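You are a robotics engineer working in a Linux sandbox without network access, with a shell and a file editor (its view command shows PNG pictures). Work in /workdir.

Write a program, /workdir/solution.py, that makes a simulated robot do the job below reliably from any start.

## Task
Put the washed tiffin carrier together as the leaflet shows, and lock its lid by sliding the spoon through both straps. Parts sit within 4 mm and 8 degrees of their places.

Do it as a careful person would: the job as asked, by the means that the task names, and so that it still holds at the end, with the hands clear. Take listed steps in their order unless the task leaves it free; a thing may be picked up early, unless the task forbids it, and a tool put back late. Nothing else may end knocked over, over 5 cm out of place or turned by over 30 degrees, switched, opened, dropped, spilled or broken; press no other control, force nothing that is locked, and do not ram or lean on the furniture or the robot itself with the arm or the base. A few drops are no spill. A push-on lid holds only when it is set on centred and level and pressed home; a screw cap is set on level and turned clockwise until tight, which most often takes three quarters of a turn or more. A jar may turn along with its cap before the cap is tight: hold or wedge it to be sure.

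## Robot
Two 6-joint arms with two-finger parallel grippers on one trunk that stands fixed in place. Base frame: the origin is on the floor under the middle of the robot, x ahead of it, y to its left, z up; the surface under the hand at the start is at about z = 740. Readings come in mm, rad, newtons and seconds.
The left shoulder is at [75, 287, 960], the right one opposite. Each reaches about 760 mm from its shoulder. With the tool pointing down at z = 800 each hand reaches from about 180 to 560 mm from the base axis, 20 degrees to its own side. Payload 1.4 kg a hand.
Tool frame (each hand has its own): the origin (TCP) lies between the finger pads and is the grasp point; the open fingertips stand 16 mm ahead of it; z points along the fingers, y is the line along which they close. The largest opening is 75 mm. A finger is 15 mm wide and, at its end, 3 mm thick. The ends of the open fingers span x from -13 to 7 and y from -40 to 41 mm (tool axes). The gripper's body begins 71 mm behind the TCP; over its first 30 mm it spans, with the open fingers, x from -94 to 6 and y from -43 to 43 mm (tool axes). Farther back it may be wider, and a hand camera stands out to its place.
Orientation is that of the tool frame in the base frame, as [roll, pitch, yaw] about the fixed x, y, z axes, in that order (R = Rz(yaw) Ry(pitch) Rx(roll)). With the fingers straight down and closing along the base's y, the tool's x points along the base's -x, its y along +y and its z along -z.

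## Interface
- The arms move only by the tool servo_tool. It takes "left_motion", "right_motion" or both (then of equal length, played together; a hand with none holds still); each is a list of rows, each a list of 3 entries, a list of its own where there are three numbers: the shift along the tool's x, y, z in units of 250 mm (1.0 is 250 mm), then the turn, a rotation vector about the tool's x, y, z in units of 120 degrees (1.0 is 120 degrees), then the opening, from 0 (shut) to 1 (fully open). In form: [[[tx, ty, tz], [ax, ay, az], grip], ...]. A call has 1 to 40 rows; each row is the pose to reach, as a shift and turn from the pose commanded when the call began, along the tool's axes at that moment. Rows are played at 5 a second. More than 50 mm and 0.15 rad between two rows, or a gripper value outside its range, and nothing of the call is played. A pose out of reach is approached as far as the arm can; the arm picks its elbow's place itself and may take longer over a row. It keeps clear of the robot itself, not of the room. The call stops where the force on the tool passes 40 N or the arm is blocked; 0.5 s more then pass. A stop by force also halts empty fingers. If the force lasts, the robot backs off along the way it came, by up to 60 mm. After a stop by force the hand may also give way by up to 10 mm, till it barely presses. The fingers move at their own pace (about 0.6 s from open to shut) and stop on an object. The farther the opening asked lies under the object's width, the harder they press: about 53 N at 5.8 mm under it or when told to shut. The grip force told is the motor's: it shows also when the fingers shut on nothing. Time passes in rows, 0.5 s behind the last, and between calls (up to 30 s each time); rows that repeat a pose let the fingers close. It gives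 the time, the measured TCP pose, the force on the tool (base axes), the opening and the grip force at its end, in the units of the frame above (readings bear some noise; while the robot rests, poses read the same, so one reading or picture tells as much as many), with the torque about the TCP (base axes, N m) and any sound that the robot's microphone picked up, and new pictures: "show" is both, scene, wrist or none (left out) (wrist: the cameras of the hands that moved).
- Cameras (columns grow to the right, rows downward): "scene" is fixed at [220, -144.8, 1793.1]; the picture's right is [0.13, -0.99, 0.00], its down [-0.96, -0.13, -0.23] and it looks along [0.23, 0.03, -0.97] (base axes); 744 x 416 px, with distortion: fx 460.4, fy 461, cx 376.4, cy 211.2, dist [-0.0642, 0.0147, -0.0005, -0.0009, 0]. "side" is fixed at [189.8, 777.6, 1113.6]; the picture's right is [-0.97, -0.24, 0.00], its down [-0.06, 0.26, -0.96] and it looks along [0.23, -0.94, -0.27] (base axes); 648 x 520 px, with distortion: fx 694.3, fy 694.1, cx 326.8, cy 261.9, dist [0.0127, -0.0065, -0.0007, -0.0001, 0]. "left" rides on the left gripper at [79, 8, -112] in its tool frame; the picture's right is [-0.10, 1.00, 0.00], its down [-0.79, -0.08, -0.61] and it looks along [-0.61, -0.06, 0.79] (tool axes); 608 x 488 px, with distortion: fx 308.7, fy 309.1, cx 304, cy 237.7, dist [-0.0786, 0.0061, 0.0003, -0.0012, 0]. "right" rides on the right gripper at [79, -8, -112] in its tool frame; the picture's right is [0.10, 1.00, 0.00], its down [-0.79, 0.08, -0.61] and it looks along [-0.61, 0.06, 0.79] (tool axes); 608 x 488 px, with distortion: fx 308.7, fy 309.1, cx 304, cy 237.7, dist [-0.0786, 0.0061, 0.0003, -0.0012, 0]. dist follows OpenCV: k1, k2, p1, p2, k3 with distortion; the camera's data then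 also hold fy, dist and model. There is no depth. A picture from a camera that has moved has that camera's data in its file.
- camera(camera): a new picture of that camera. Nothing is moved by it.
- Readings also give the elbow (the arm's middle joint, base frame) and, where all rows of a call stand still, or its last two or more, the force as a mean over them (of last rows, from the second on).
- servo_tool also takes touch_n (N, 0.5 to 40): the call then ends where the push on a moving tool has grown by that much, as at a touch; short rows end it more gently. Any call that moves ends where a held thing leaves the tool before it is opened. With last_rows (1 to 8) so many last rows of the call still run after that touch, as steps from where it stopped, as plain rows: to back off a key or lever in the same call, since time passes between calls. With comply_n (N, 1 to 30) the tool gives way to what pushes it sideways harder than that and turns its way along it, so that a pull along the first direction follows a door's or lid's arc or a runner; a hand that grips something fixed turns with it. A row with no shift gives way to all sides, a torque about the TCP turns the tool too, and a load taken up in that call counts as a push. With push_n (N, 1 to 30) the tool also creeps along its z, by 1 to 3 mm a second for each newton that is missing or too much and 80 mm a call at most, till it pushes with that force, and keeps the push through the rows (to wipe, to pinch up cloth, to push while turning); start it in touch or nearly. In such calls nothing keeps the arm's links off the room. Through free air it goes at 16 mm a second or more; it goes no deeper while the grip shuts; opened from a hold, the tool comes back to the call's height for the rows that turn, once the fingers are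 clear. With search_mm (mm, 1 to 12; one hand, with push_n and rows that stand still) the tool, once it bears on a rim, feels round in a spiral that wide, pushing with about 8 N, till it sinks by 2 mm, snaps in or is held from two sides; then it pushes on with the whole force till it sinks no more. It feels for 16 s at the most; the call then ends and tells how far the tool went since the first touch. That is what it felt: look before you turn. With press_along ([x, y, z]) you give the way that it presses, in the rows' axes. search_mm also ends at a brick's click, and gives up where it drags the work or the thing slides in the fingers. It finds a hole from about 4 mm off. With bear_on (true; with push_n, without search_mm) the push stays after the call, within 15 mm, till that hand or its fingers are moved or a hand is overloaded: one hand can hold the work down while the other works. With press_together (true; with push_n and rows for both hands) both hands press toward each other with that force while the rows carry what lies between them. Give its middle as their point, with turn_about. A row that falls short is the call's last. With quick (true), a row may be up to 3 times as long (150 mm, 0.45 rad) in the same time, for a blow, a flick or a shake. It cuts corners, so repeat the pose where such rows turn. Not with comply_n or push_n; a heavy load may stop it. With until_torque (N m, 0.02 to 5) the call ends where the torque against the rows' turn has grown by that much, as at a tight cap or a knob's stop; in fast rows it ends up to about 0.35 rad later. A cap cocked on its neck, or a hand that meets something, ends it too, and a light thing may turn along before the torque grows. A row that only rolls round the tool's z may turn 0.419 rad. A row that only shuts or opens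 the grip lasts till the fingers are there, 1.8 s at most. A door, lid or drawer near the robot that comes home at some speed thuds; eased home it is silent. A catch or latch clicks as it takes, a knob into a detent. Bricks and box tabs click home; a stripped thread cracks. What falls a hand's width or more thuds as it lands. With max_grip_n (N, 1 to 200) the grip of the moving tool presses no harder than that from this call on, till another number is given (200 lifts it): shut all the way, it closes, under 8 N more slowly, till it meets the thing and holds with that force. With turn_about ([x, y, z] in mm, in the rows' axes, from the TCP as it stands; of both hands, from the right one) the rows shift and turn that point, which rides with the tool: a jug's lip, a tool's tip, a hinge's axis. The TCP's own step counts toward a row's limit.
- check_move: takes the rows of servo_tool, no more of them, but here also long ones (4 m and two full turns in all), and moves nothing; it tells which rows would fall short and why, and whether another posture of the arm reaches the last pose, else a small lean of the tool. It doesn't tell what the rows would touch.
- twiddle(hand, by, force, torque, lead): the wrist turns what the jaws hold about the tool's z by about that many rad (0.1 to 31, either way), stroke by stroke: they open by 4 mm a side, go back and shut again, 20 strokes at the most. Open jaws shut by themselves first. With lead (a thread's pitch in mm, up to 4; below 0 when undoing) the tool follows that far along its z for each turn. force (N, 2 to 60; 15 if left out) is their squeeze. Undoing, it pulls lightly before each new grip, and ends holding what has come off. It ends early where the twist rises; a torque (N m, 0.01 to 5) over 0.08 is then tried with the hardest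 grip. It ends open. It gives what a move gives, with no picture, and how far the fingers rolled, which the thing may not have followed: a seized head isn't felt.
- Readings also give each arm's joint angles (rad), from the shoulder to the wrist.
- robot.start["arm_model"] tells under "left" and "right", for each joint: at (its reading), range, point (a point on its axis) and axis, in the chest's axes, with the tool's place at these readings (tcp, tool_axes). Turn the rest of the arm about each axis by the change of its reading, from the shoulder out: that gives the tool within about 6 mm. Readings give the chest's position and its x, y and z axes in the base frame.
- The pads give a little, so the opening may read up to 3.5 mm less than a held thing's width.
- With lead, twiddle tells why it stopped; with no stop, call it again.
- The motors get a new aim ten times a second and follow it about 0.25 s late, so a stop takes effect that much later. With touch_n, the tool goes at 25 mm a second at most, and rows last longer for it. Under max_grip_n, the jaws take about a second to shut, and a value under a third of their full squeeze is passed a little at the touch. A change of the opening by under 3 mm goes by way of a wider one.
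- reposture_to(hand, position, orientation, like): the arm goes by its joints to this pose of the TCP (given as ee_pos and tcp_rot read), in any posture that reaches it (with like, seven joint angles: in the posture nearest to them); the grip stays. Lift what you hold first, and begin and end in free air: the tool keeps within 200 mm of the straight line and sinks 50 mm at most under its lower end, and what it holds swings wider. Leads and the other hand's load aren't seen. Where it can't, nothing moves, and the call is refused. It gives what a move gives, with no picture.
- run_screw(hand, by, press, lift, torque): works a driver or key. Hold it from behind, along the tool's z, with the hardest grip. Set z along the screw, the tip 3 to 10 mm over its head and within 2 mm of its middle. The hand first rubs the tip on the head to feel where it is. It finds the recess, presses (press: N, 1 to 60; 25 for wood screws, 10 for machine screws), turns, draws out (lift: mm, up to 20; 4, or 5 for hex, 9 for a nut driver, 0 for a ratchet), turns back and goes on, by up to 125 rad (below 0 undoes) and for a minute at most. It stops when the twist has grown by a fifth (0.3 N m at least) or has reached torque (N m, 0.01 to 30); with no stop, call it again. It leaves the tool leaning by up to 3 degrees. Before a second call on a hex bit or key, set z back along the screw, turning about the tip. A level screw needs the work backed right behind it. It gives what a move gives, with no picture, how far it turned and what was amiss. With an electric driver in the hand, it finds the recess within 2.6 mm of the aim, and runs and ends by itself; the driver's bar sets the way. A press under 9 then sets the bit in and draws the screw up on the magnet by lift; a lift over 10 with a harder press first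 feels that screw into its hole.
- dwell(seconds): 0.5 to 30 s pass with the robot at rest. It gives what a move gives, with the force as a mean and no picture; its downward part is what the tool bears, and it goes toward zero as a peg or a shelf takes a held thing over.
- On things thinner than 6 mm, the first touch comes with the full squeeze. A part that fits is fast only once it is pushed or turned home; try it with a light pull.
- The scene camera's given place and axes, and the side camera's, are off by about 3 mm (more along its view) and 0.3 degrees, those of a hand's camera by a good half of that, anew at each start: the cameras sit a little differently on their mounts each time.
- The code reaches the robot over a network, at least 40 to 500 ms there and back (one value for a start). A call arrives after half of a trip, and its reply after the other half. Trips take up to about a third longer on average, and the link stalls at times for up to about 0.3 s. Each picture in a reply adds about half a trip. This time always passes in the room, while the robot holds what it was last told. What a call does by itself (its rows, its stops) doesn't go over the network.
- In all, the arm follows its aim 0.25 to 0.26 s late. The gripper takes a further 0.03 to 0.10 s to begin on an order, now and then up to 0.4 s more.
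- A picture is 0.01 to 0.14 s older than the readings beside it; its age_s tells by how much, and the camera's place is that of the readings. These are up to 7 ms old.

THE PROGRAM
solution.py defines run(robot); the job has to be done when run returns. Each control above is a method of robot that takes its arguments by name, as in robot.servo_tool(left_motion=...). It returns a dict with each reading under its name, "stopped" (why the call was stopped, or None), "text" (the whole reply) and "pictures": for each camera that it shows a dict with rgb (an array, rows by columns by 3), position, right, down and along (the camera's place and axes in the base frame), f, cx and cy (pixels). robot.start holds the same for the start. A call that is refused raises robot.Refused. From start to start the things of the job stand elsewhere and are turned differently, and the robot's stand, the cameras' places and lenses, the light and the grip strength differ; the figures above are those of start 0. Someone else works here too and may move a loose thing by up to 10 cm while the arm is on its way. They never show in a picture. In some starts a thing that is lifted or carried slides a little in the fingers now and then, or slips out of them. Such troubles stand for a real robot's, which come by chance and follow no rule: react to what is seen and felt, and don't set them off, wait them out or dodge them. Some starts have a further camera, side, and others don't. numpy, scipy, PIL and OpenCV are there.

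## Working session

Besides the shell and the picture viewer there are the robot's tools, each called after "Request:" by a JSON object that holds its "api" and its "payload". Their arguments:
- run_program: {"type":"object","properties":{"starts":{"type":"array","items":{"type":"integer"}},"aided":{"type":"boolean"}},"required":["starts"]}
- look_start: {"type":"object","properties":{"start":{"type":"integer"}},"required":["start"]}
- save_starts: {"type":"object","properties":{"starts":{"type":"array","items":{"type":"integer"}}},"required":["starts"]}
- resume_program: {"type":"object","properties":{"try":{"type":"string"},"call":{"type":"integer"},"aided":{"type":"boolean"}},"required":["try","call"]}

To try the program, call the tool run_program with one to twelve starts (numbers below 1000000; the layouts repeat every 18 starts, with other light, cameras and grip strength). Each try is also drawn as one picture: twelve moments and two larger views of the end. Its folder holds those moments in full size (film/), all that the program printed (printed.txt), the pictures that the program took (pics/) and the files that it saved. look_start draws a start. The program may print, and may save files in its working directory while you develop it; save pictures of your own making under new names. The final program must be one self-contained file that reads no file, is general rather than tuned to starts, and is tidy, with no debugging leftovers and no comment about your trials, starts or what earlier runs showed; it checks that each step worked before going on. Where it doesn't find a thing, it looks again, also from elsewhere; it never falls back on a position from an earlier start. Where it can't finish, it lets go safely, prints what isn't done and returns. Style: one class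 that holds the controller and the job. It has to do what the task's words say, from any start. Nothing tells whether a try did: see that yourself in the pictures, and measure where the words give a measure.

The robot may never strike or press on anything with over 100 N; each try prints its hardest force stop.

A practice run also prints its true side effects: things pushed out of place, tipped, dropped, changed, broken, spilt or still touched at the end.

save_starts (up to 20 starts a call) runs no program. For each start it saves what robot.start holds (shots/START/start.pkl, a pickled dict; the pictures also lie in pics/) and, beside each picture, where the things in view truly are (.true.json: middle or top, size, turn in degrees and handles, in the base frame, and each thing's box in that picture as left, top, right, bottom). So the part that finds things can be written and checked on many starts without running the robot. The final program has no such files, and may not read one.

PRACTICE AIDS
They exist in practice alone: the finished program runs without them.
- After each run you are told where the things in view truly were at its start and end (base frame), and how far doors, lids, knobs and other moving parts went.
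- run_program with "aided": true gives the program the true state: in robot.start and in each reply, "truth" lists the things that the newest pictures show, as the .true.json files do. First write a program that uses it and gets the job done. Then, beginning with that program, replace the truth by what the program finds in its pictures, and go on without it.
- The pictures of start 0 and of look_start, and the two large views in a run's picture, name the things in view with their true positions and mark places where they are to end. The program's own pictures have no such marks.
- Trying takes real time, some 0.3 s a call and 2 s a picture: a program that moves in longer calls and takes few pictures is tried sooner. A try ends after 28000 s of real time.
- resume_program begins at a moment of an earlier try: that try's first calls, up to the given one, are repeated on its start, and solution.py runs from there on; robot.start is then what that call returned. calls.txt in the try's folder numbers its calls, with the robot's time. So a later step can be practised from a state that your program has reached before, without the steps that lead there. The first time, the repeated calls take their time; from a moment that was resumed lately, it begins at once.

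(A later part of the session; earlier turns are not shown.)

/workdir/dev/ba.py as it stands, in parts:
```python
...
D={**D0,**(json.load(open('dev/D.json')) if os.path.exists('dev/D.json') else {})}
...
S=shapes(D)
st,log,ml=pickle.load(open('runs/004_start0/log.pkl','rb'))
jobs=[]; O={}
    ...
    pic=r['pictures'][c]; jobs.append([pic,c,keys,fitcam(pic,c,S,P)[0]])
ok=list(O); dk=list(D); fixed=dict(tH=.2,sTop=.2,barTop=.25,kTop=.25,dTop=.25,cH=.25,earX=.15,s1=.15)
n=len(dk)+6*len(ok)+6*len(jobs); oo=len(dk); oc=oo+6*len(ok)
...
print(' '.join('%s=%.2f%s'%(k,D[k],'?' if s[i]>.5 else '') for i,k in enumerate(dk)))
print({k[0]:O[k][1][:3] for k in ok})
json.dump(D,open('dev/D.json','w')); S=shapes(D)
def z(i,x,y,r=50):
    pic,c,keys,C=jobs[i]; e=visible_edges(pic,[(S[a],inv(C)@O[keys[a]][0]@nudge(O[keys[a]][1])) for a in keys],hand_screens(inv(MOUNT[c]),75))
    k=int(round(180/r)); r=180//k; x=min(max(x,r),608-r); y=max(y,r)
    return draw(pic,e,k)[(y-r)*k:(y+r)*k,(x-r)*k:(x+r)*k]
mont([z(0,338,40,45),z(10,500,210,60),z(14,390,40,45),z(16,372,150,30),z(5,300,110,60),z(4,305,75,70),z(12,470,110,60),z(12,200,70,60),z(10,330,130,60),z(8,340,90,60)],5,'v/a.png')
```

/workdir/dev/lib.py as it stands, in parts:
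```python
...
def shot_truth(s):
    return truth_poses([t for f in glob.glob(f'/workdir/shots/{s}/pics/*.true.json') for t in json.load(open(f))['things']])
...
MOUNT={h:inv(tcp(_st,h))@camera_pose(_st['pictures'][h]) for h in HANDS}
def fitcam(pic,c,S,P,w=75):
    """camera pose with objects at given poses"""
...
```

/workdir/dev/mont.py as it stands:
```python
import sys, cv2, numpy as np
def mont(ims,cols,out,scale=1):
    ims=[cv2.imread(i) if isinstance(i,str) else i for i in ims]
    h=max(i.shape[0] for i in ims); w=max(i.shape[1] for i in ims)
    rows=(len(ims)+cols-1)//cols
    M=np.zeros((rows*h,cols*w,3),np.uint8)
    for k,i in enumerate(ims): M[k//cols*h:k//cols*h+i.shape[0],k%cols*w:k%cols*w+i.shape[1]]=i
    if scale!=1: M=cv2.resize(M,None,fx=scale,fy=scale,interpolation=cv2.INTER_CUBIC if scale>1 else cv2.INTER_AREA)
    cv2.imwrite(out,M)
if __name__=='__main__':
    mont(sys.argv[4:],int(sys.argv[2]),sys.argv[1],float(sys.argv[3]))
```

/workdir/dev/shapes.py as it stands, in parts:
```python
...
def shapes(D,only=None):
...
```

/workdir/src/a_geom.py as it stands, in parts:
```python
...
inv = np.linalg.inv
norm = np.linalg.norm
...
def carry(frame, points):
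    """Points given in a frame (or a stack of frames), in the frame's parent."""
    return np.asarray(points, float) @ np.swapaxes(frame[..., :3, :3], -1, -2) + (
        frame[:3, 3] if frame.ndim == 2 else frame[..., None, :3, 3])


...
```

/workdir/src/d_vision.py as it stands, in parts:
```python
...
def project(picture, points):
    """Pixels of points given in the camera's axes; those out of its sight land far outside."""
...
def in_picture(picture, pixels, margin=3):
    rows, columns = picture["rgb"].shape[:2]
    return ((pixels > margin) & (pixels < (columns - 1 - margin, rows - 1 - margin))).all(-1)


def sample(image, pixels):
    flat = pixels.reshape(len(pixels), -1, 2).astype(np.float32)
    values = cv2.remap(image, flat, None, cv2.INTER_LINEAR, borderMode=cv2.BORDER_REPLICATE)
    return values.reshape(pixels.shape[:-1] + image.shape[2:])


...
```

```bash
cd /workdir && python3 - <<'E'
s=open('dev/ba.py').read()
a=s.index("st,log,ml=pickle"); b=s.index("ok=list(O)")
s=s[:a]+"""jobs=[]; O={}; logs={}
for o in pickle.load(open('dev/cams.pkl','rb')):
    near=min(norm(carry(o['P']['frame'],[[63,0,155],[-63,0,155]])-o['C'][:3,3],axis=1))
    if not(('004' in o['R'] and o['i']<17) or (near<200 and o['n']>150)): continue
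    if o['R'] not in logs: logs[o['R']]=pickle.load(open(o['R']+'/log.pkl','rb'))[1]
    P=o['P']; keys={n:(n,*P[n][:2,3].round()) for n in P}
    for n in P: O.setdefault(keys[n],[P[n],np.zeros(6)])
    jobs.append([logs[o['R']][o['i']][2]['pictures'][o['h']],o['h'],keys,o['C']])
print(len(jobs))
"""+s[b:]
s=s.replace("print({k[0]:O[k][1][:3] for k in ok})","")
s=s[:s.index("mont([z(")]+"""L=[]
for i,(pic,c,keys,C) in enumerate(jobs):
    for p in carry(inv(C)@O[keys['frame']][0],[[63,0,150],[-63,0,150]]):
        u=project(pic,p)
        if in_picture(pic,u,25) and u[1]<185 and p[2]>20: L.append((norm(p),i,*u.astype(int)))
mont([z(i,x,y,30) for _,i,x,y in sorted(L)[:10]],5,'v/a.png',.9)
"""
open('dev/ba.py','w').write(s)
E
python3 dev/ba.py
cat > dev/t6.py <<'E'
exec(open('/workdir/dev/lib.py').read())
# side views of the left hand with a tool-frame grid
cams={(o['R'],o['i']):o for o in pickle.load(open('dev/cams.pkl','rb'))}
exec(open('/workdir/dev/shapes.py').read()); S=shapes(json.load(open('dev/D.json')))
ims=[]
for s,cam,plane in((0,'side','xz'),(0,'left','xy75'),(0,'left','xy90')):
    st=pickle.load(open(f'shots/{s}/start.pkl','rb')); P=shot_truth(s)
    T=fitcam(st['pictures']['left'],'left',S,P)[0]@inv(MOUNT['left']); C=fitcam(st['pictures'][cam],cam,S,P)[0]
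    if plane=='xz': u,v=np.meshgrid(np.arange(-150,120,.5),np.arange(-240,30,.5)); X=np.stack([u,0*u,v],-1)
    else: u,v=np.meshgrid(np.arange(-100,100,.5),np.arange(-150,40,.5)); X=np.stack([0*u+(6 if plane=='xy75' else -10),u,v],-1)
    im=sample(st['pictures'][cam]['rgb'],project(st['pictures'][cam],carry(inv(C)@T,X)))[:,:,::-1]; im=(255*(im/255)**.6).astype(np.uint8).copy()
    im[(u%50==0)|(v%50==0)]=(0,200,0); im[(u==0)|(v==0)]=(0,0,255); im[(u%10==0)&(v%10==0)]=(0,255,255); ims.append(im)
mont(ims[:2],2,'v/b.png')
E
python3 dev/t6.py
```

```text
65
tRo=55.02 tRi=52.74 tFoot=4.20 tFloor=7.06 tEarZ=39.64 earT=4.00? earW=14.50 slot0=60.52 slot1=66.41 slotW=10.49 earX=71.46 lR=54.55 lZ=9.56 lZ0=5.00? lEarZ=10.54 barX=8.53 barY=24.42 barZ=34.98 postX=7.81? post0=21.00? post1=24.00? barTop=43.08 fR=50.14 fZ=3.91 s0=62.12 s1=64.95 sW=8.86 sTip=3.96 sTop=160.78 sSh=151.94 h0=140.16 h1=148.06? hW=5.75 rR=49.66 rZ=6.94 rT=2.00? kR=6.56 kTop=30.84 dL=49.24 dT=1.47 dH=25.66 dR=6.44 dTop=30.87 cRo=25.18 cRi=23.15 cF=2.09 cH=28.19 cRb=21.03 pW=4.23 pT=3.89 pTip=-81.18? pSh=-71.18? pTW=1.52 bX=100.95 bA=23.24 bB=16.62 bZ=4.40 tH=45.64 pTT=4.76? pTB=3.20?
```

View /workdir/v/a.png

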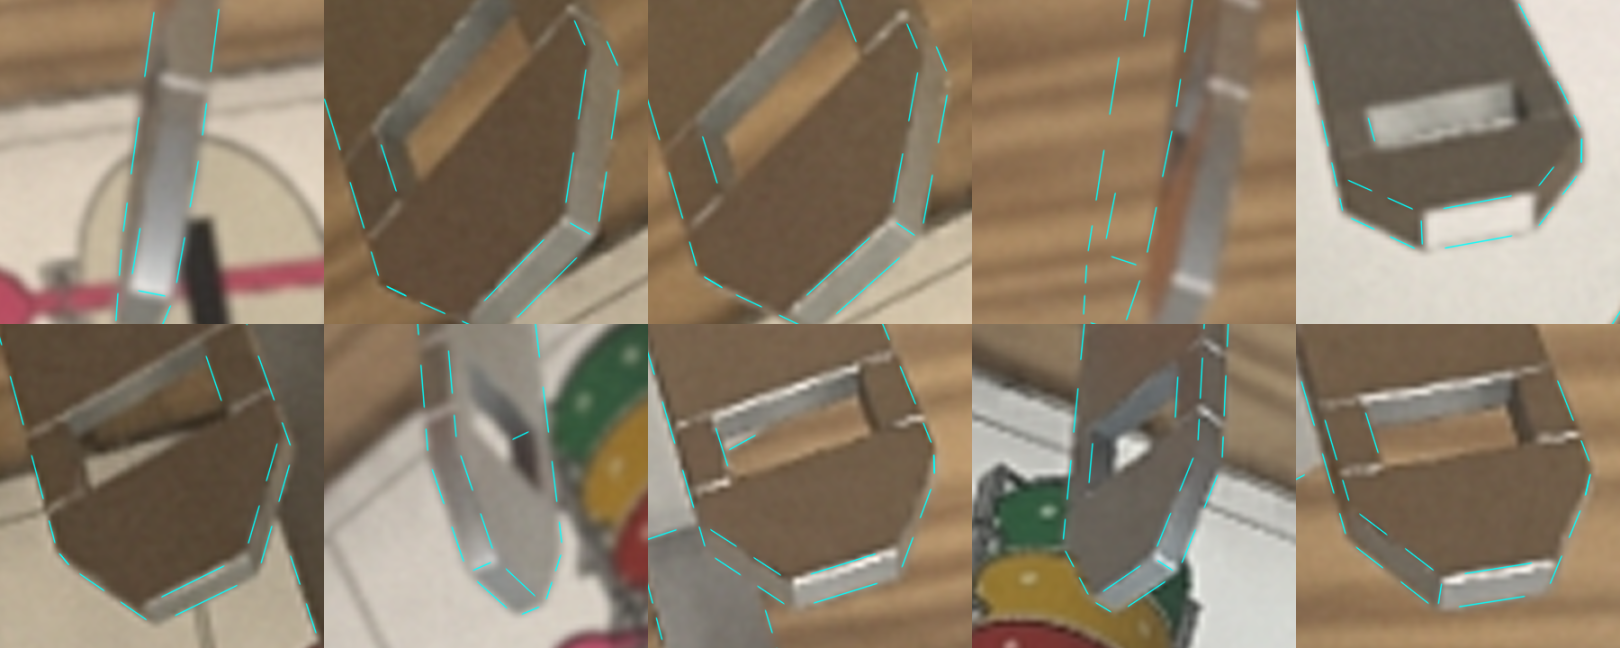

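View /workdir/v/b.png

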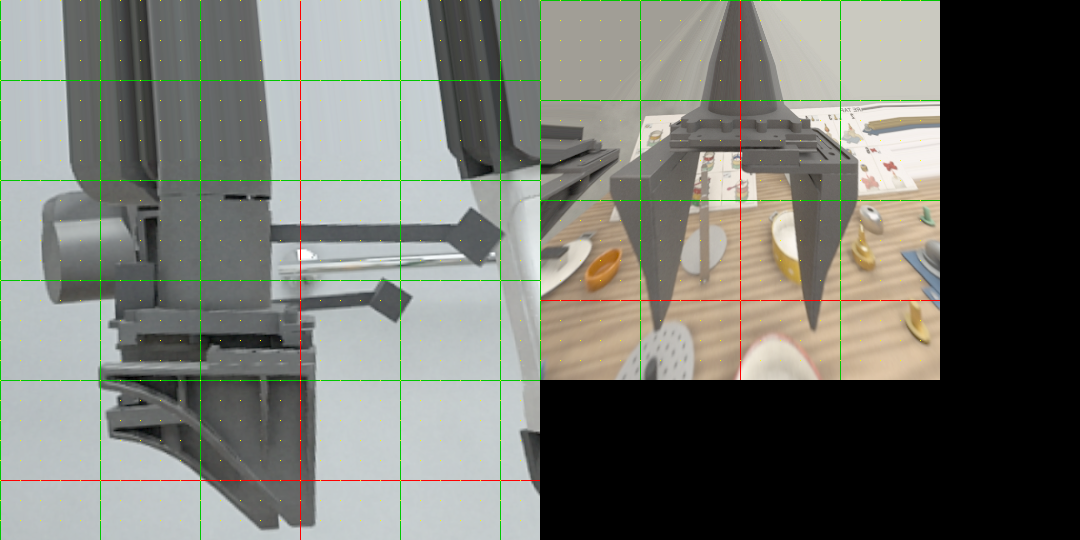

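```bash
cd /workdir && ls -la . src dev && cat src/a_geom.py src/b_mesh.py src/c2_hand.py
```

```text
.:
total 48
drwxr-xr-x  9 agent agent 4096 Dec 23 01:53 .
drwxr-xr-x 22 root  root  4096 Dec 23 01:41 ..
drwxr-xr-x  2 agent agent 4096 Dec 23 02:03 dev
drwxr-xr-x  2 agent agent 4096 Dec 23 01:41 pics
drwxr-xr-x 10 agent agent 4096 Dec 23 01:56 runs
drwxr-xr-x 20 agent agent 4096 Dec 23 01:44 shots
-rw-r--r--  1 agent agent 7014 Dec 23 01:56 solution.py
drwxr-xr-x  2 agent agent 4096 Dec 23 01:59 src
drwxr-xr-x  3 agent agent 4096 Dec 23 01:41 start0
drwxr-xr-x  2 agent agent 4096 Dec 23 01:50 v

dev:
total 504
drwxr-xr-x 2 agent agent   4096 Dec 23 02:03 .
drwxr-xr-x 9 agent agent   4096 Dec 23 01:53 ..
-rw-r--r-- 1 agent agent   1516 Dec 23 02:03 D.json
-rw-r--r-- 1 agent agent    695 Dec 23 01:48 an1.py
-rw-r--r-- 1 agent agent   3844 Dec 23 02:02 ba.py
-rw-r--r-- 1 agent agent   1620 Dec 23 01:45 base0.py
-rw-r--r-- 1 agent agent   3974 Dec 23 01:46 base1.py
-rw-r--r-- 1 agent agent   6099 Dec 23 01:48 base2.py
-rw-r--r-- 1 agent agent 432885 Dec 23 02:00 cams.pkl
-rw-r--r-- 1 agent agent   1981 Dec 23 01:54 colours.py
-rw-r--r-- 1 agent agent   2502 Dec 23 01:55 lib.py
-rw-r--r-- 1 agent agent    601 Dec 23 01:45 mont.py
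-rw-r--r-- 1 agent agent    959 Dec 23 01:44 ov.py
-rw-r--r-- 1 agent agent   2440 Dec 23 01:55 shapes.py
-rw-r--r-- 1 agent agent    479 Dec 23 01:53 t1.py
-rw-r--r-- 1 agent agent   1632 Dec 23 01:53 t2.py
-rw-r--r-- 1 agent agent    452 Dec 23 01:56 t3.py
-rw-r--r-- 1 agent agent   1435 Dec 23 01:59 t4.py
-rw-r--r-- 1 agent agent   1977 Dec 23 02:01 t5.py
-rw-r--r-- 1 agent agent   1043 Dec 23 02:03 t6.py

src:
total 40
drwxr-xr-x 2 agent agent 4096 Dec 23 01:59 .
drwxr-xr-x 9 agent agent 4096 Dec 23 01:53 ..
-rw-r--r-- 1 agent agent 1708 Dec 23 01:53 a_geom.py
-rw-r--r-- 1 agent agent 2590 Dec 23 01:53 b_mesh.py
-rw-r--r-- 1 agent agent  714 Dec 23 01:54 c2_hand.py
-rw-r--r-- 1 agent agent 1168 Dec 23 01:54 c3_paint.py
-rw-r--r-- 1 agent agent 8584 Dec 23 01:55 d_vision.py
-rw-r--r-- 1 agent agent 3304 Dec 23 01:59 e_arm.py
import itertools
from types import SimpleNamespace

import cv2
import numpy as np
from scipy import ndimage
from scipy.spatial.transform import Rotation

inv = np.linalg.inv
norm = np.linalg.norm
DEG = np.pi / 180
TABLE = 740.0
HANDS = ("left", "right")


# ---------------------------------------------------------------- poses

def rotation(vector):
    return cv2.Rodrigues(np.array(vector, float))[0]


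def rotvec(matrix):
    return Rotation.from_matrix(matrix[..., :3, :3]).as_rotvec()


def pose(place=(0, 0, 0), axes=np.eye(3)):
    out = np.eye(4)
    out[:3, :3], out[:3, 3] = axes, place
    return out


def shift(x=0.0, y=0.0, z=0.0):
    return pose((x, y, z))


def turn(x=0.0, y=0.0, z=0.0):
    return pose(axes=rotation((x, y, z)))


def upright(x, y, yaw, z=TABLE):
    return shift(x, y, z) @ turn(z=yaw)


def nudge(step):
    return pose(step[:3], rotation(step[3:]))


def carry(frame, points):
    """Points given in a frame (or a stack of frames), in the frame's parent."""
    return np.asarray(points, float) @ np.swapaxes(frame[..., :3, :3], -1, -2) + (
        frame[:3, 3] if frame.ndim == 2 else frame[..., None, :3, 3])


def yaw_of(frame):
    return np.arctan2(frame[1, 0], frame[0, 0])


def lean_of(frame):
    return np.arccos(np.clip(frame[2, 2], -1, 1))


def wrap(angle, period=2 * np.pi):
    return (angle + period / 2) % period - period / 2


def unit(vectors):
    return vectors / (norm(vectors, axis=-1, keepdims=True) + 1e-12)


def twists(frame):
    """Maps a small shift and turn in a frame's own axes to a twist about the base's origin."""
    axes = frame[:3, :3]
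    return np.block([[axes, np.cross(frame[:3, 3], axes.T).T], [np.zeros((3, 3)), axes]])


# ---------------------------------------------------------------- shapes of the parts

(WOOD, GREEN, YELLOW, RED, CREAM, STEEL, STRAP, BLACK, BLUE, ORANGE, PINK, ANY) = range(12)


def lathe(profile, paints, sides, stretch=1.0, middle=0.0):
    """Faces of a turned body; the profile of (radius, height) runs from below, round the outside."""
    angle = np.linspace(0, 2 * np.pi, sides + 1)
    ring = np.c_[stretch * np.cos(angle), np.sin(angle), 0 * angle] * (1 + (np.pi / sides) ** 2 / 3)
    rings = [ring * radius + (middle, 0, z) for radius, z in profile]
    return [([low[i], low[i + 1], high[i + 1], high[i]], paint)
            for low, high, paint in zip(rings, rings[1:], paints) for i in range(sides)]


def block(low, high, paint, side_paint=None):
    """Faces of a solid between two anticlockwise quadrilaterals."""
    walls = [([low[i - 1], low[i], high[i], high[i - 1]], side_paint or paint) for i in range(4)]
    return walls + [(low[::-1], paint), (high, paint)]


def plate(x0, x1, y0, y1, z):
    return [(x0, y0, z), (x1, y0, z), (x1, y1, z), (x0, y1, z)]


def box(x0, x1, y0, y1, z0, z1, *paints):
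    return block(plate(x0, x1, y0, y1, z0), plate(x0, x1, y0, y1, z1), *paints)


def around(solids, count):
    return [[(carry(turn(z=2 * np.pi * k / count), corners), paint) for corners, paint in solid]
            for solid in solids for k in range(count)]


def mesh(solids):
    """The faces of some solids, and their edges cut into short pieces."""
    faces = np.array([corners for solid in solids for corners, _ in solid], float)
    paints = np.array([paint for solid in solids for _, paint in solid])
    owners = [k for k, solid in enumerate(solids) for _ in solid]
    normals = unit(np.cross(faces[:, 2] - faces[:, 0], faces[:, 3] - faces[:, 1]))
    met, pieces, pairs = {}, [], []
    for f, i in itertools.product(range(len(faces)), range(4)):
        a, b = faces[f, i - 1], faces[f, i]
        other = met.setdefault((owners[f], *sorted([tuple(a.round(3)), tuple(b.round(3))])), f)
        if norm(b - a) > 1 and (normals[f] @ normals[other] < 0.9999 or paints[f] != paints[other]):
            cuts = np.linspace(a, b, int(norm(b - a) / 9.7) + 2)
            pieces += zip(cuts, cuts[1:])
            pairs += [(f, other)] * (len(cuts) - 1)
    first, second = np.array(pairs).T
    sharp = ((normals[first] * normals[second]).sum(1) < 0.6) | (paints[first] != paints[second])
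    return SimpleNamespace(faces=faces, paints=paints, normals=normals, edges=np.array(pieces),
                           first=first, second=second, sharp=sharp)


def finger(margin):
    """One finger with its pad on y = 0, grown by a margin."""
    cuts = [plate(x0 - margin, 6 + margin, -margin, y1 + margin, z) for x0, y1, z in
            ((-85, 25, -71), (-41, 19, -40), (-21, 7, -10), (-2, 2.5, 16 + margin))]
    return [block(low, high, BLACK) for low, high in zip(cuts, cuts[1:])]


FINGERS = (mesh(finger(2.5)), mesh([[([(x, -y, z) for x, y, z in corners[::-1]], paint) for corners, paint in solid]
                                    for solid in finger(2.5)]))
PALM = mesh([box(-96, 9, -58, 58, -130, -64, BLACK)])


def hand_screens(tool, opening):
    return [(PALM, tool), (FINGERS[0], tool @ shift(y=opening / 2)), (FINGERS[1], tool @ shift(y=-opening / 2))]
```

```bash
cd /workdir && cat src/d_vision.py src/e_arm.py && head -c 1500 src/c3_paint.py
```

```text
# ---------------------------------------------------------------- edges in pictures

STEP = 0.5  # px between the samples of a profile across an edge


def camera_pose(picture):
    axes = np.array([picture["right"], picture["down"], picture["along"]], float).T
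    return pose(picture["position"], Rotation.from_matrix(axes).as_matrix())


def project(picture, points):
    """Pixels of points given in the camera's axes; those out of its sight land far outside."""
    depth = np.maximum(points[..., 2], 1e-3)
    x, y = np.clip(points[..., 0] / depth, -3, 3), np.clip(points[..., 1] / depth, -3, 3)
    k1, k2, p1, p2, k3 = picture.get("dist", np.zeros(5))
    r2 = np.minimum(x * x + y * y, 2.5)
    radial = 1 + r2 * (k1 + r2 * (k2 + r2 * k3))
    u = x * radial + 2 * p1 * x * y + p2 * (r2 + 2 * x * x)
    v = y * radial + p1 * (r2 + 2 * y * y) + 2 * p2 * x * y
    return np.stack([picture["f"] * u + picture["cx"], picture.get("fy", picture["f"]) * v + picture["cy"]], -1)


def in_picture(picture, pixels, margin=3):
    rows, columns = picture["rgb"].shape[:2]
    return ((pixels > margin) & (pixels < (columns - 1 - margin, rows - 1 - margin))).all(-1)


def sample(image, pixels):
    flat = pixels.reshape(len(pixels), -1, 2).astype(np.float32)
    values = cv2.remap(image, flat, None, cv2.INTER_LINEAR, borderMode=cv2.BORDER_REPLICATE)
    return values.reshape(pixels.shape[:-1] + image.shape[2:])


def cast(bodies, rays):
    """Depth, paint, normal and body that each ray (z = 1) meets first; bodies are (mesh, pose in the camera)."""
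    depth, paint = np.full(len(rays), 1e5), np.full(len(rays), ANY)
    normal, owner = np.zeros((len(rays), 3)), np.full(len(rays), -1)
    for k, (shape, where) in enumerate(bodies):
        faces, normals = carry(where, shape.faces), shape.normals @ where[:3, :3].T
        offsets = (faces[:, 0] * normals).sum(1)
        front = (offsets < 0) & (faces[..., 2].max(1) > 5)
        if not front.any():
            continue
        faces, normals, offsets = faces[front], normals[front], offsets[front]
        flat = (faces[..., :2] / np.maximum(faces[..., 2:], 1)).reshape(-1, 2)
        near = np.flatnonzero(((rays[:, :2] > flat.min(0)) & (rays[:, :2] < flat.max(0))).all(1))
        walls = np.cross(faces, np.roll(faces, 1, 1)).astype(np.float32)
        some = rays[near].astype(np.float32)
        inside = np.logical_and.reduce([some @ walls[:, i].T >= -1e-3 for i in range(4)])
        ray, face = np.nonzero(inside)
        ray = near[ray]
        hit = offsets[face] / np.minimum((rays[ray] * normals[face]).sum(1), -1e-9)
        np.minimum.at(depth, ray, hit)
        ray, face = ray[hit <= depth[ray]], face[hit <= depth[ray]]
        paint[ray], normal[ray], owner[ray] = shape.paints[front][face], normals[face], k
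    return depth, paint, normal, owner


def visible_edges(picture, bodies, screens=()):
    """The pieces of the bodies' edges that the picture should show, with the paint on either side."""
    ends, owner, index = [], [], []
    for k, (shape, where) in enumerate(bodies):
        front = ((inv(where)[:3, 3] - shape.faces[:, 0]) * shape.normals).sum(1) > 0
        one, two = front[shape.first], front[shape.second]
        plain = (one & (shape.paints[shape.first] != ANY)) | (two & (shape.paints[shape.second] != ANY))
        chosen = np.flatnonzero(((one != two) | shape.sharp) & plain)
        ends.append(carry(where, shape.edges[chosen]))
        owner.append(np.full(len(chosen), k))
        index.append(chosen)
    ends, owner, index = np.concatenate(ends), np.concatenate(owner), np.concatenate(index)
    pixels = project(picture, ends)
    keep = (in_picture(picture, pixels) & (ends[..., 2] > 25)).all(1) & (norm(pixels[:, 1] - pixels[:, 0], axis=1) > 1.2)
    ends, owner, index, pixels = ends[keep], owner[keep], index[keep], pixels[keep]
    flat = ends / ends[..., 2:]
    across = np.cross((0, 0, 1), unit(flat[:, 1] - flat[:, 0])) / picture["f"]
    points = np.einsum("pe,nec->npc", [[0.8, 0.2], [0.2, 0.8]], ends)
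    rays = (points / points[..., 2:])[:, :, None] + np.multiply.outer(across, [-2.4, -1.2, -0.05, 0.05, 1.2, 2.4]).transpose(0, 2, 1)[:, None]
    depth, paint, normal, met = (a.reshape(rays.shape[:3] + a.shape[1:])
                                 for a in cast([*bodies, *screens], rays.reshape(-1, 3)))
    behind = depth - points[..., 2:]
    free = (behind[..., 2:4].max(2) > -0.5) & (met < len(bodies)).all(2) & (met == owner[:, None, None]).any(2)
    flush = (normal[:, :, [0, 2, 3]] * normal[:, :, [2, 3, 5]]).sum(3) > 0.8
    alike = (paint[..., 2] == paint[..., 3]) | np.isin(paint[..., 2:4], (STEEL, STRAP)).all(2)
    faint = alike & (abs(behind[..., 2:4]).max(2) < 4) & (flush[..., 1] | ~flush[..., 0] | ~flush[..., 2])
    keep = (free & ~faint).all(1)
    return SimpleNamespace(middle=ends[keep].mean(1), pixels=pixels[keep], owner=owner[keep], index=index[keep],
                           paints=paint[keep, 0][:, [1, 4]])


def colour_features(rgb):
    logs = np.log(rgb + 12.0)
    return np.stack([logs[..., 0] - logs[..., 1], logs[..., 2] - logs[..., 1], logs.max(-1)], -1)


def edge_candidates(picture, edges, reach):
    """For each piece: how it moves in the picture, and the offsets and merits of the edges seen across it."""
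    along = edges.pixels[:, 1] - edges.pixels[:, 0]
    across = unit(along)[:, ::-1] * (-1, 1)
    offsets = np.arange(-reach - 2, reach + 2.1, STEP)
    points = edges.pixels[:, :1] + np.linspace(0.1, 0.9, 7)[:, None] * along[:, None]
    pixels = points[:, :, None] + offsets[:, None] * across[:, None, None]
    profile = sample(picture["rgb"].astype(np.float32), pixels).mean(1)
    slope = norm(ndimage.gaussian_filter1d(profile, 1.0, axis=1, order=1), axis=2) / STEP
    before, after = np.roll(slope, 1, 1), np.roll(slope, -1, 1)
    peak = (slope > before) & (slope >= after) & (abs(offsets) <= reach) & in_picture(picture, pixels[:, 3], 1)
    place = offsets + STEP * 0.5 * (after - before) / np.maximum(2 * slope - before - after, 1e-6)
    contrast = slope / (profile.mean(2) + 40)
    merit = peak * contrast ** 2 / (contrast ** 2 + 0.09 ** 2)
    merit *= np.minimum(1, 2.5 * slope / (ndimage.maximum_filter1d(slope, 11, axis=1) + 1e-6)) ** 2
    features = colour_features(profile)
    for side, roll in ((0, 3), (1, -3)):
        merit *= 0.15 + 0.85 * np.roll(paint_match(features, edges.paints[:, side, None]), roll, 1)
    best = np.argsort(-merit, axis=1)[:, :3 + reach // 6]
    moved = project(picture, edges.middle[:, None] + 0.01 * np.eye(3)) - project(picture, edges.middle)[:, None]
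    pull = np.einsum("nkc,nc->nk", moved, across) / 0.01
    merit = np.take_along_axis(merit, best, 1)
    return pull, np.where(merit > 0, np.take_along_axis(place, best, 1), 0), merit


def paint_match(features, paints):
    """How well colours suit paints, from 0 to 1."""
    off = features - PAINT_MEAN[paints]
    return 1 / (1 + (np.einsum("...i,...ij->...j", off, PAINT_WEIGHT[paints]) ** 2).sum(-1) ** 2 / 64)


def match_edges(design, offsets, merits, weights, origin, tries, widths):
    """The most likely z, a standard normal, where design @ (z - origin) should equal one offset of each row."""
    _, strength, axes = np.linalg.svd(design, full_matrices=False)
    axes = axes[:max(1, (strength > 0.2).sum())]
    small = (design @ axes.T).astype(np.float32)
    aims = (offsets + (design @ origin)[:, None]).astype(np.float32)
    merits, weights = merits.astype(np.float32), weights.astype(np.float32)
    guess = np.random.default_rng(len(design)).standard_normal((tries, len(axes))).astype(np.float32)
    guess[:, 8:] *= 0.5
    guess[0] = axes @ origin
    for width in widths:
        for _ in range(5):
            miss = aims - (guess @ small.T)[..., None]
            share = merits * np.exp(np.maximum(-0.5 * (miss / width) ** 2, -30))
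            total = share.sum(2) + 0.12
            trust = weights * (1 - 0.12 / total)
            stiffness = (small.T * trust.mean(0)) @ small / width ** 2 + np.eye(len(axes))
            force = (weights * (share * miss).sum(2) / total) @ small / width ** 2 - guess
            score = np.log(total) @ weights - 0.5 * (guess ** 2).sum(1)
            guess = guess + (force @ inv(stiffness)).astype(np.float32)
        order = np.argsort(-score)
        guess, trust = guess[order], trust[order]
        seen = guess[:80] @ small.T
        twin = np.triu(abs(seen[:, None] - seen).max(2) < 0.4 * width, 1).any(0)
        guess = guess[:80][~twin][:max(4, len(guess) // 3)]
    return guess[0] @ axes, trust[0] / weights


# ---------------------------------------------------------------- the arms

# Joints of either arm: heading, shoulder, elbow, wrist pitch, wrist swing, roll.
ROOT = {"left": np.array([60.0, 300.0, 960.0]), "right": np.array([60.0, -300.0, 960.0])}
SHOULDER, UPPER_ARM, FOREARM, ELBOW_BEND, WRIST = 20.0, 264.0, 252.2, 0.2402, 74.0
WRIST_TO_TCP = np.array([44.0, 0.0, 166.3])
JOINT_LOW = np.array([-2.5, -1.53, ELBOW_BEND + 0.25, -1.535, -1.535, -2.06])
JOINT_HIGH = np.array([2.5, 2.05, 2.9, 1.535, 1.535, 2.06])
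DEAD_BAND = np.array([0.010, 0.023, 0.015, 0.016, 0.016, 0.016])  # by this a moving joint trails its command


def about(axis, angles):
    """Rotation matrices about one axis, for an array of angles."""
    out = np.zeros(np.shape(angles) + (3, 3))
    i, j = (axis + 1) % 3, (axis + 2) % 3
    out[..., axis, axis] = 1
    out[..., i, i] = out[..., j, j] = np.cos(angles)
    out[..., j, i], out[..., i, j] = np.sin(angles), -np.sin(angles)
    return out


def linkage(hand, joints):
    """The tool's pose, and a point and the axis of each joint, for one posture or an array of them."""
    q = np.moveaxis(np.asarray(joints, float), -1, 0)
    heading = about(2, q[0])
    upper, fore, wrist = (heading @ about(1, a) for a in (q[1], q[1] + q[2] - ELBOW_BEND, q[1] + q[2] + q[3]))
    shoulder = ROOT[hand] + SHOULDER * heading[..., 0]
    elbow = shoulder + UPPER_ARM * upper[..., 2]
    cuff = elbow + FOREARM * fore[..., 2]
    middle = cuff + WRIST * wrist[..., 2]
    tool = np.tile(np.eye(4), q[0].shape + (1, 1))
    tool[..., :3, :3] = wrist @ about(0, q[4]) @ about(2, q[5])
    tool[..., :3, 3] = middle + tool[..., :3, :3] @ WRIST_TO_TCP
    points = np.stack([ROOT[hand] + 0 * middle, shoulder, elbow, cuff, middle, middle], -2)
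    axes = np.stack([heading[..., 2], *[heading[..., 1]] * 3, wrist[..., 0], tool[..., :3, 2]], -2)
    return tool, points, axes


def forward(hand, joints):
    return linkage(hand, joints)[0]


def inverse(hand, tool):
    """The joints for one pose of the tool or an array of them; beyond reach the elbow comes out straight."""
    axes = tool[..., :3, :3]
    middle = tool[..., :3, 3] - axes @ WRIST_TO_TCP - ROOT[hand]
    heading = np.arctan2(middle[..., 1], middle[..., 0])
    local = about(2, -heading) @ axes
    pitch = np.arctan2(local[..., 0, 2], local[..., 2, 2]) % (2 * np.pi)
    swing, roll = -np.arcsin(np.clip(local[..., 1, 2], -1, 1)), np.arctan2(local[..., 1, 0], local[..., 1, 1])
    out = norm(middle[..., :2], axis=-1) - SHOULDER - WRIST * np.sin(pitch)
    up = middle[..., 2] - WRIST * np.cos(pitch)
    bend = np.arccos(np.clip((out ** 2 + up ** 2 - UPPER_ARM ** 2 - FOREARM ** 2) / (2 * UPPER_ARM * FOREARM), -1, 1))
    shoulder = np.arctan2(out, up) - np.arctan2(FOREARM * np.sin(bend), UPPER_ARM + FOREARM * np.cos(bend))
    elbow = bend + ELBOW_BEND
    return np.stack([heading, shoulder, elbow, pitch - shoulder - elbow, swing, roll], -1)


def leeway(joints):
    """How far the nearest joint is from its end; below zero the posture cannot be reached."""
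    return np.minimum(joints - JOINT_LOW, JOINT_HIGH - joints).min(-1)


def pointing(heading, tilt=0.0):
    """The fingers down, the camera behind them, then tilted to point along the heading."""
    return turn(z=heading) @ turn(y=np.pi - tilt)


# Each paint's colour as (log red/green, log blue/green, log brightness): its mean, and the rows that whiten it.
PAINTS = np.array([
    [(0, 0, 0), (0, 0, 0), (0, 0, 0), (0, 0, 0)],  # wood
    [(-0.19, -0.23, 4.66), (8.2, 0, 0), (-3.6, 9.6, 0), (-0.2, -1.7, 2.8)],  # green
    [(0.17, -0.48, 5.08), (17.5, 0, 0), (4.9, 4.7, 0), (0.9, -2, 3.3)],  # yellow
    [(0.43, -0.13, 5), (6.4, 0, 0), (4.3, 10.1, 0), (1, -1.5, 2.9)],  # red
    [(0.04, -0.09, 5.17), (17.1, 0, 0), (3.6, 13.6, 0), (-0.5, -0.4, 3.6)],  # cream
    [(0.02, -0.04, 5.1), (18.5, 0, 0), (4.7, 15.1, 0), (0.2, -0.7, 3.2)],  # steel
    [(0.1, -0.13, 4.72), (15.1, 0, 0), (7.3, 11, 0), (0.1, -0.6, 3.6)],  # strap
    [(0.04, -0.05, 4.23), (15.5, 0, 0), (6.7, 12.4, 0), (0.1, 0.1, 2.6)],  # black
    [(-0.2, 0.26, 4.79), (11.5, 0, 0), (11, 6.7, 0), (0.9, -0.7, 2.7)],  # blue
    [(0.53, -0.79, 4.96), (14.2, 0, 0), (4.7, 2.9, 0), (0.6, -0.6, 3.7)],  # orange
    [(0.59, 0.19, 5.38), (10.5, 0, 0), (-5.4, 11.6, 0), (1.1, -0.4, 5.4)],  # pink
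    [(0, 0, 0), (0, 0, 0), (0, 0, 0), (0, 0, 0)],  # any
])
PAINT_MEAN, PAINT_WEIGHT = PAINTS[:, 0].astype(np.float32), PAINTS[:, 1:].astype(np.float32)
```

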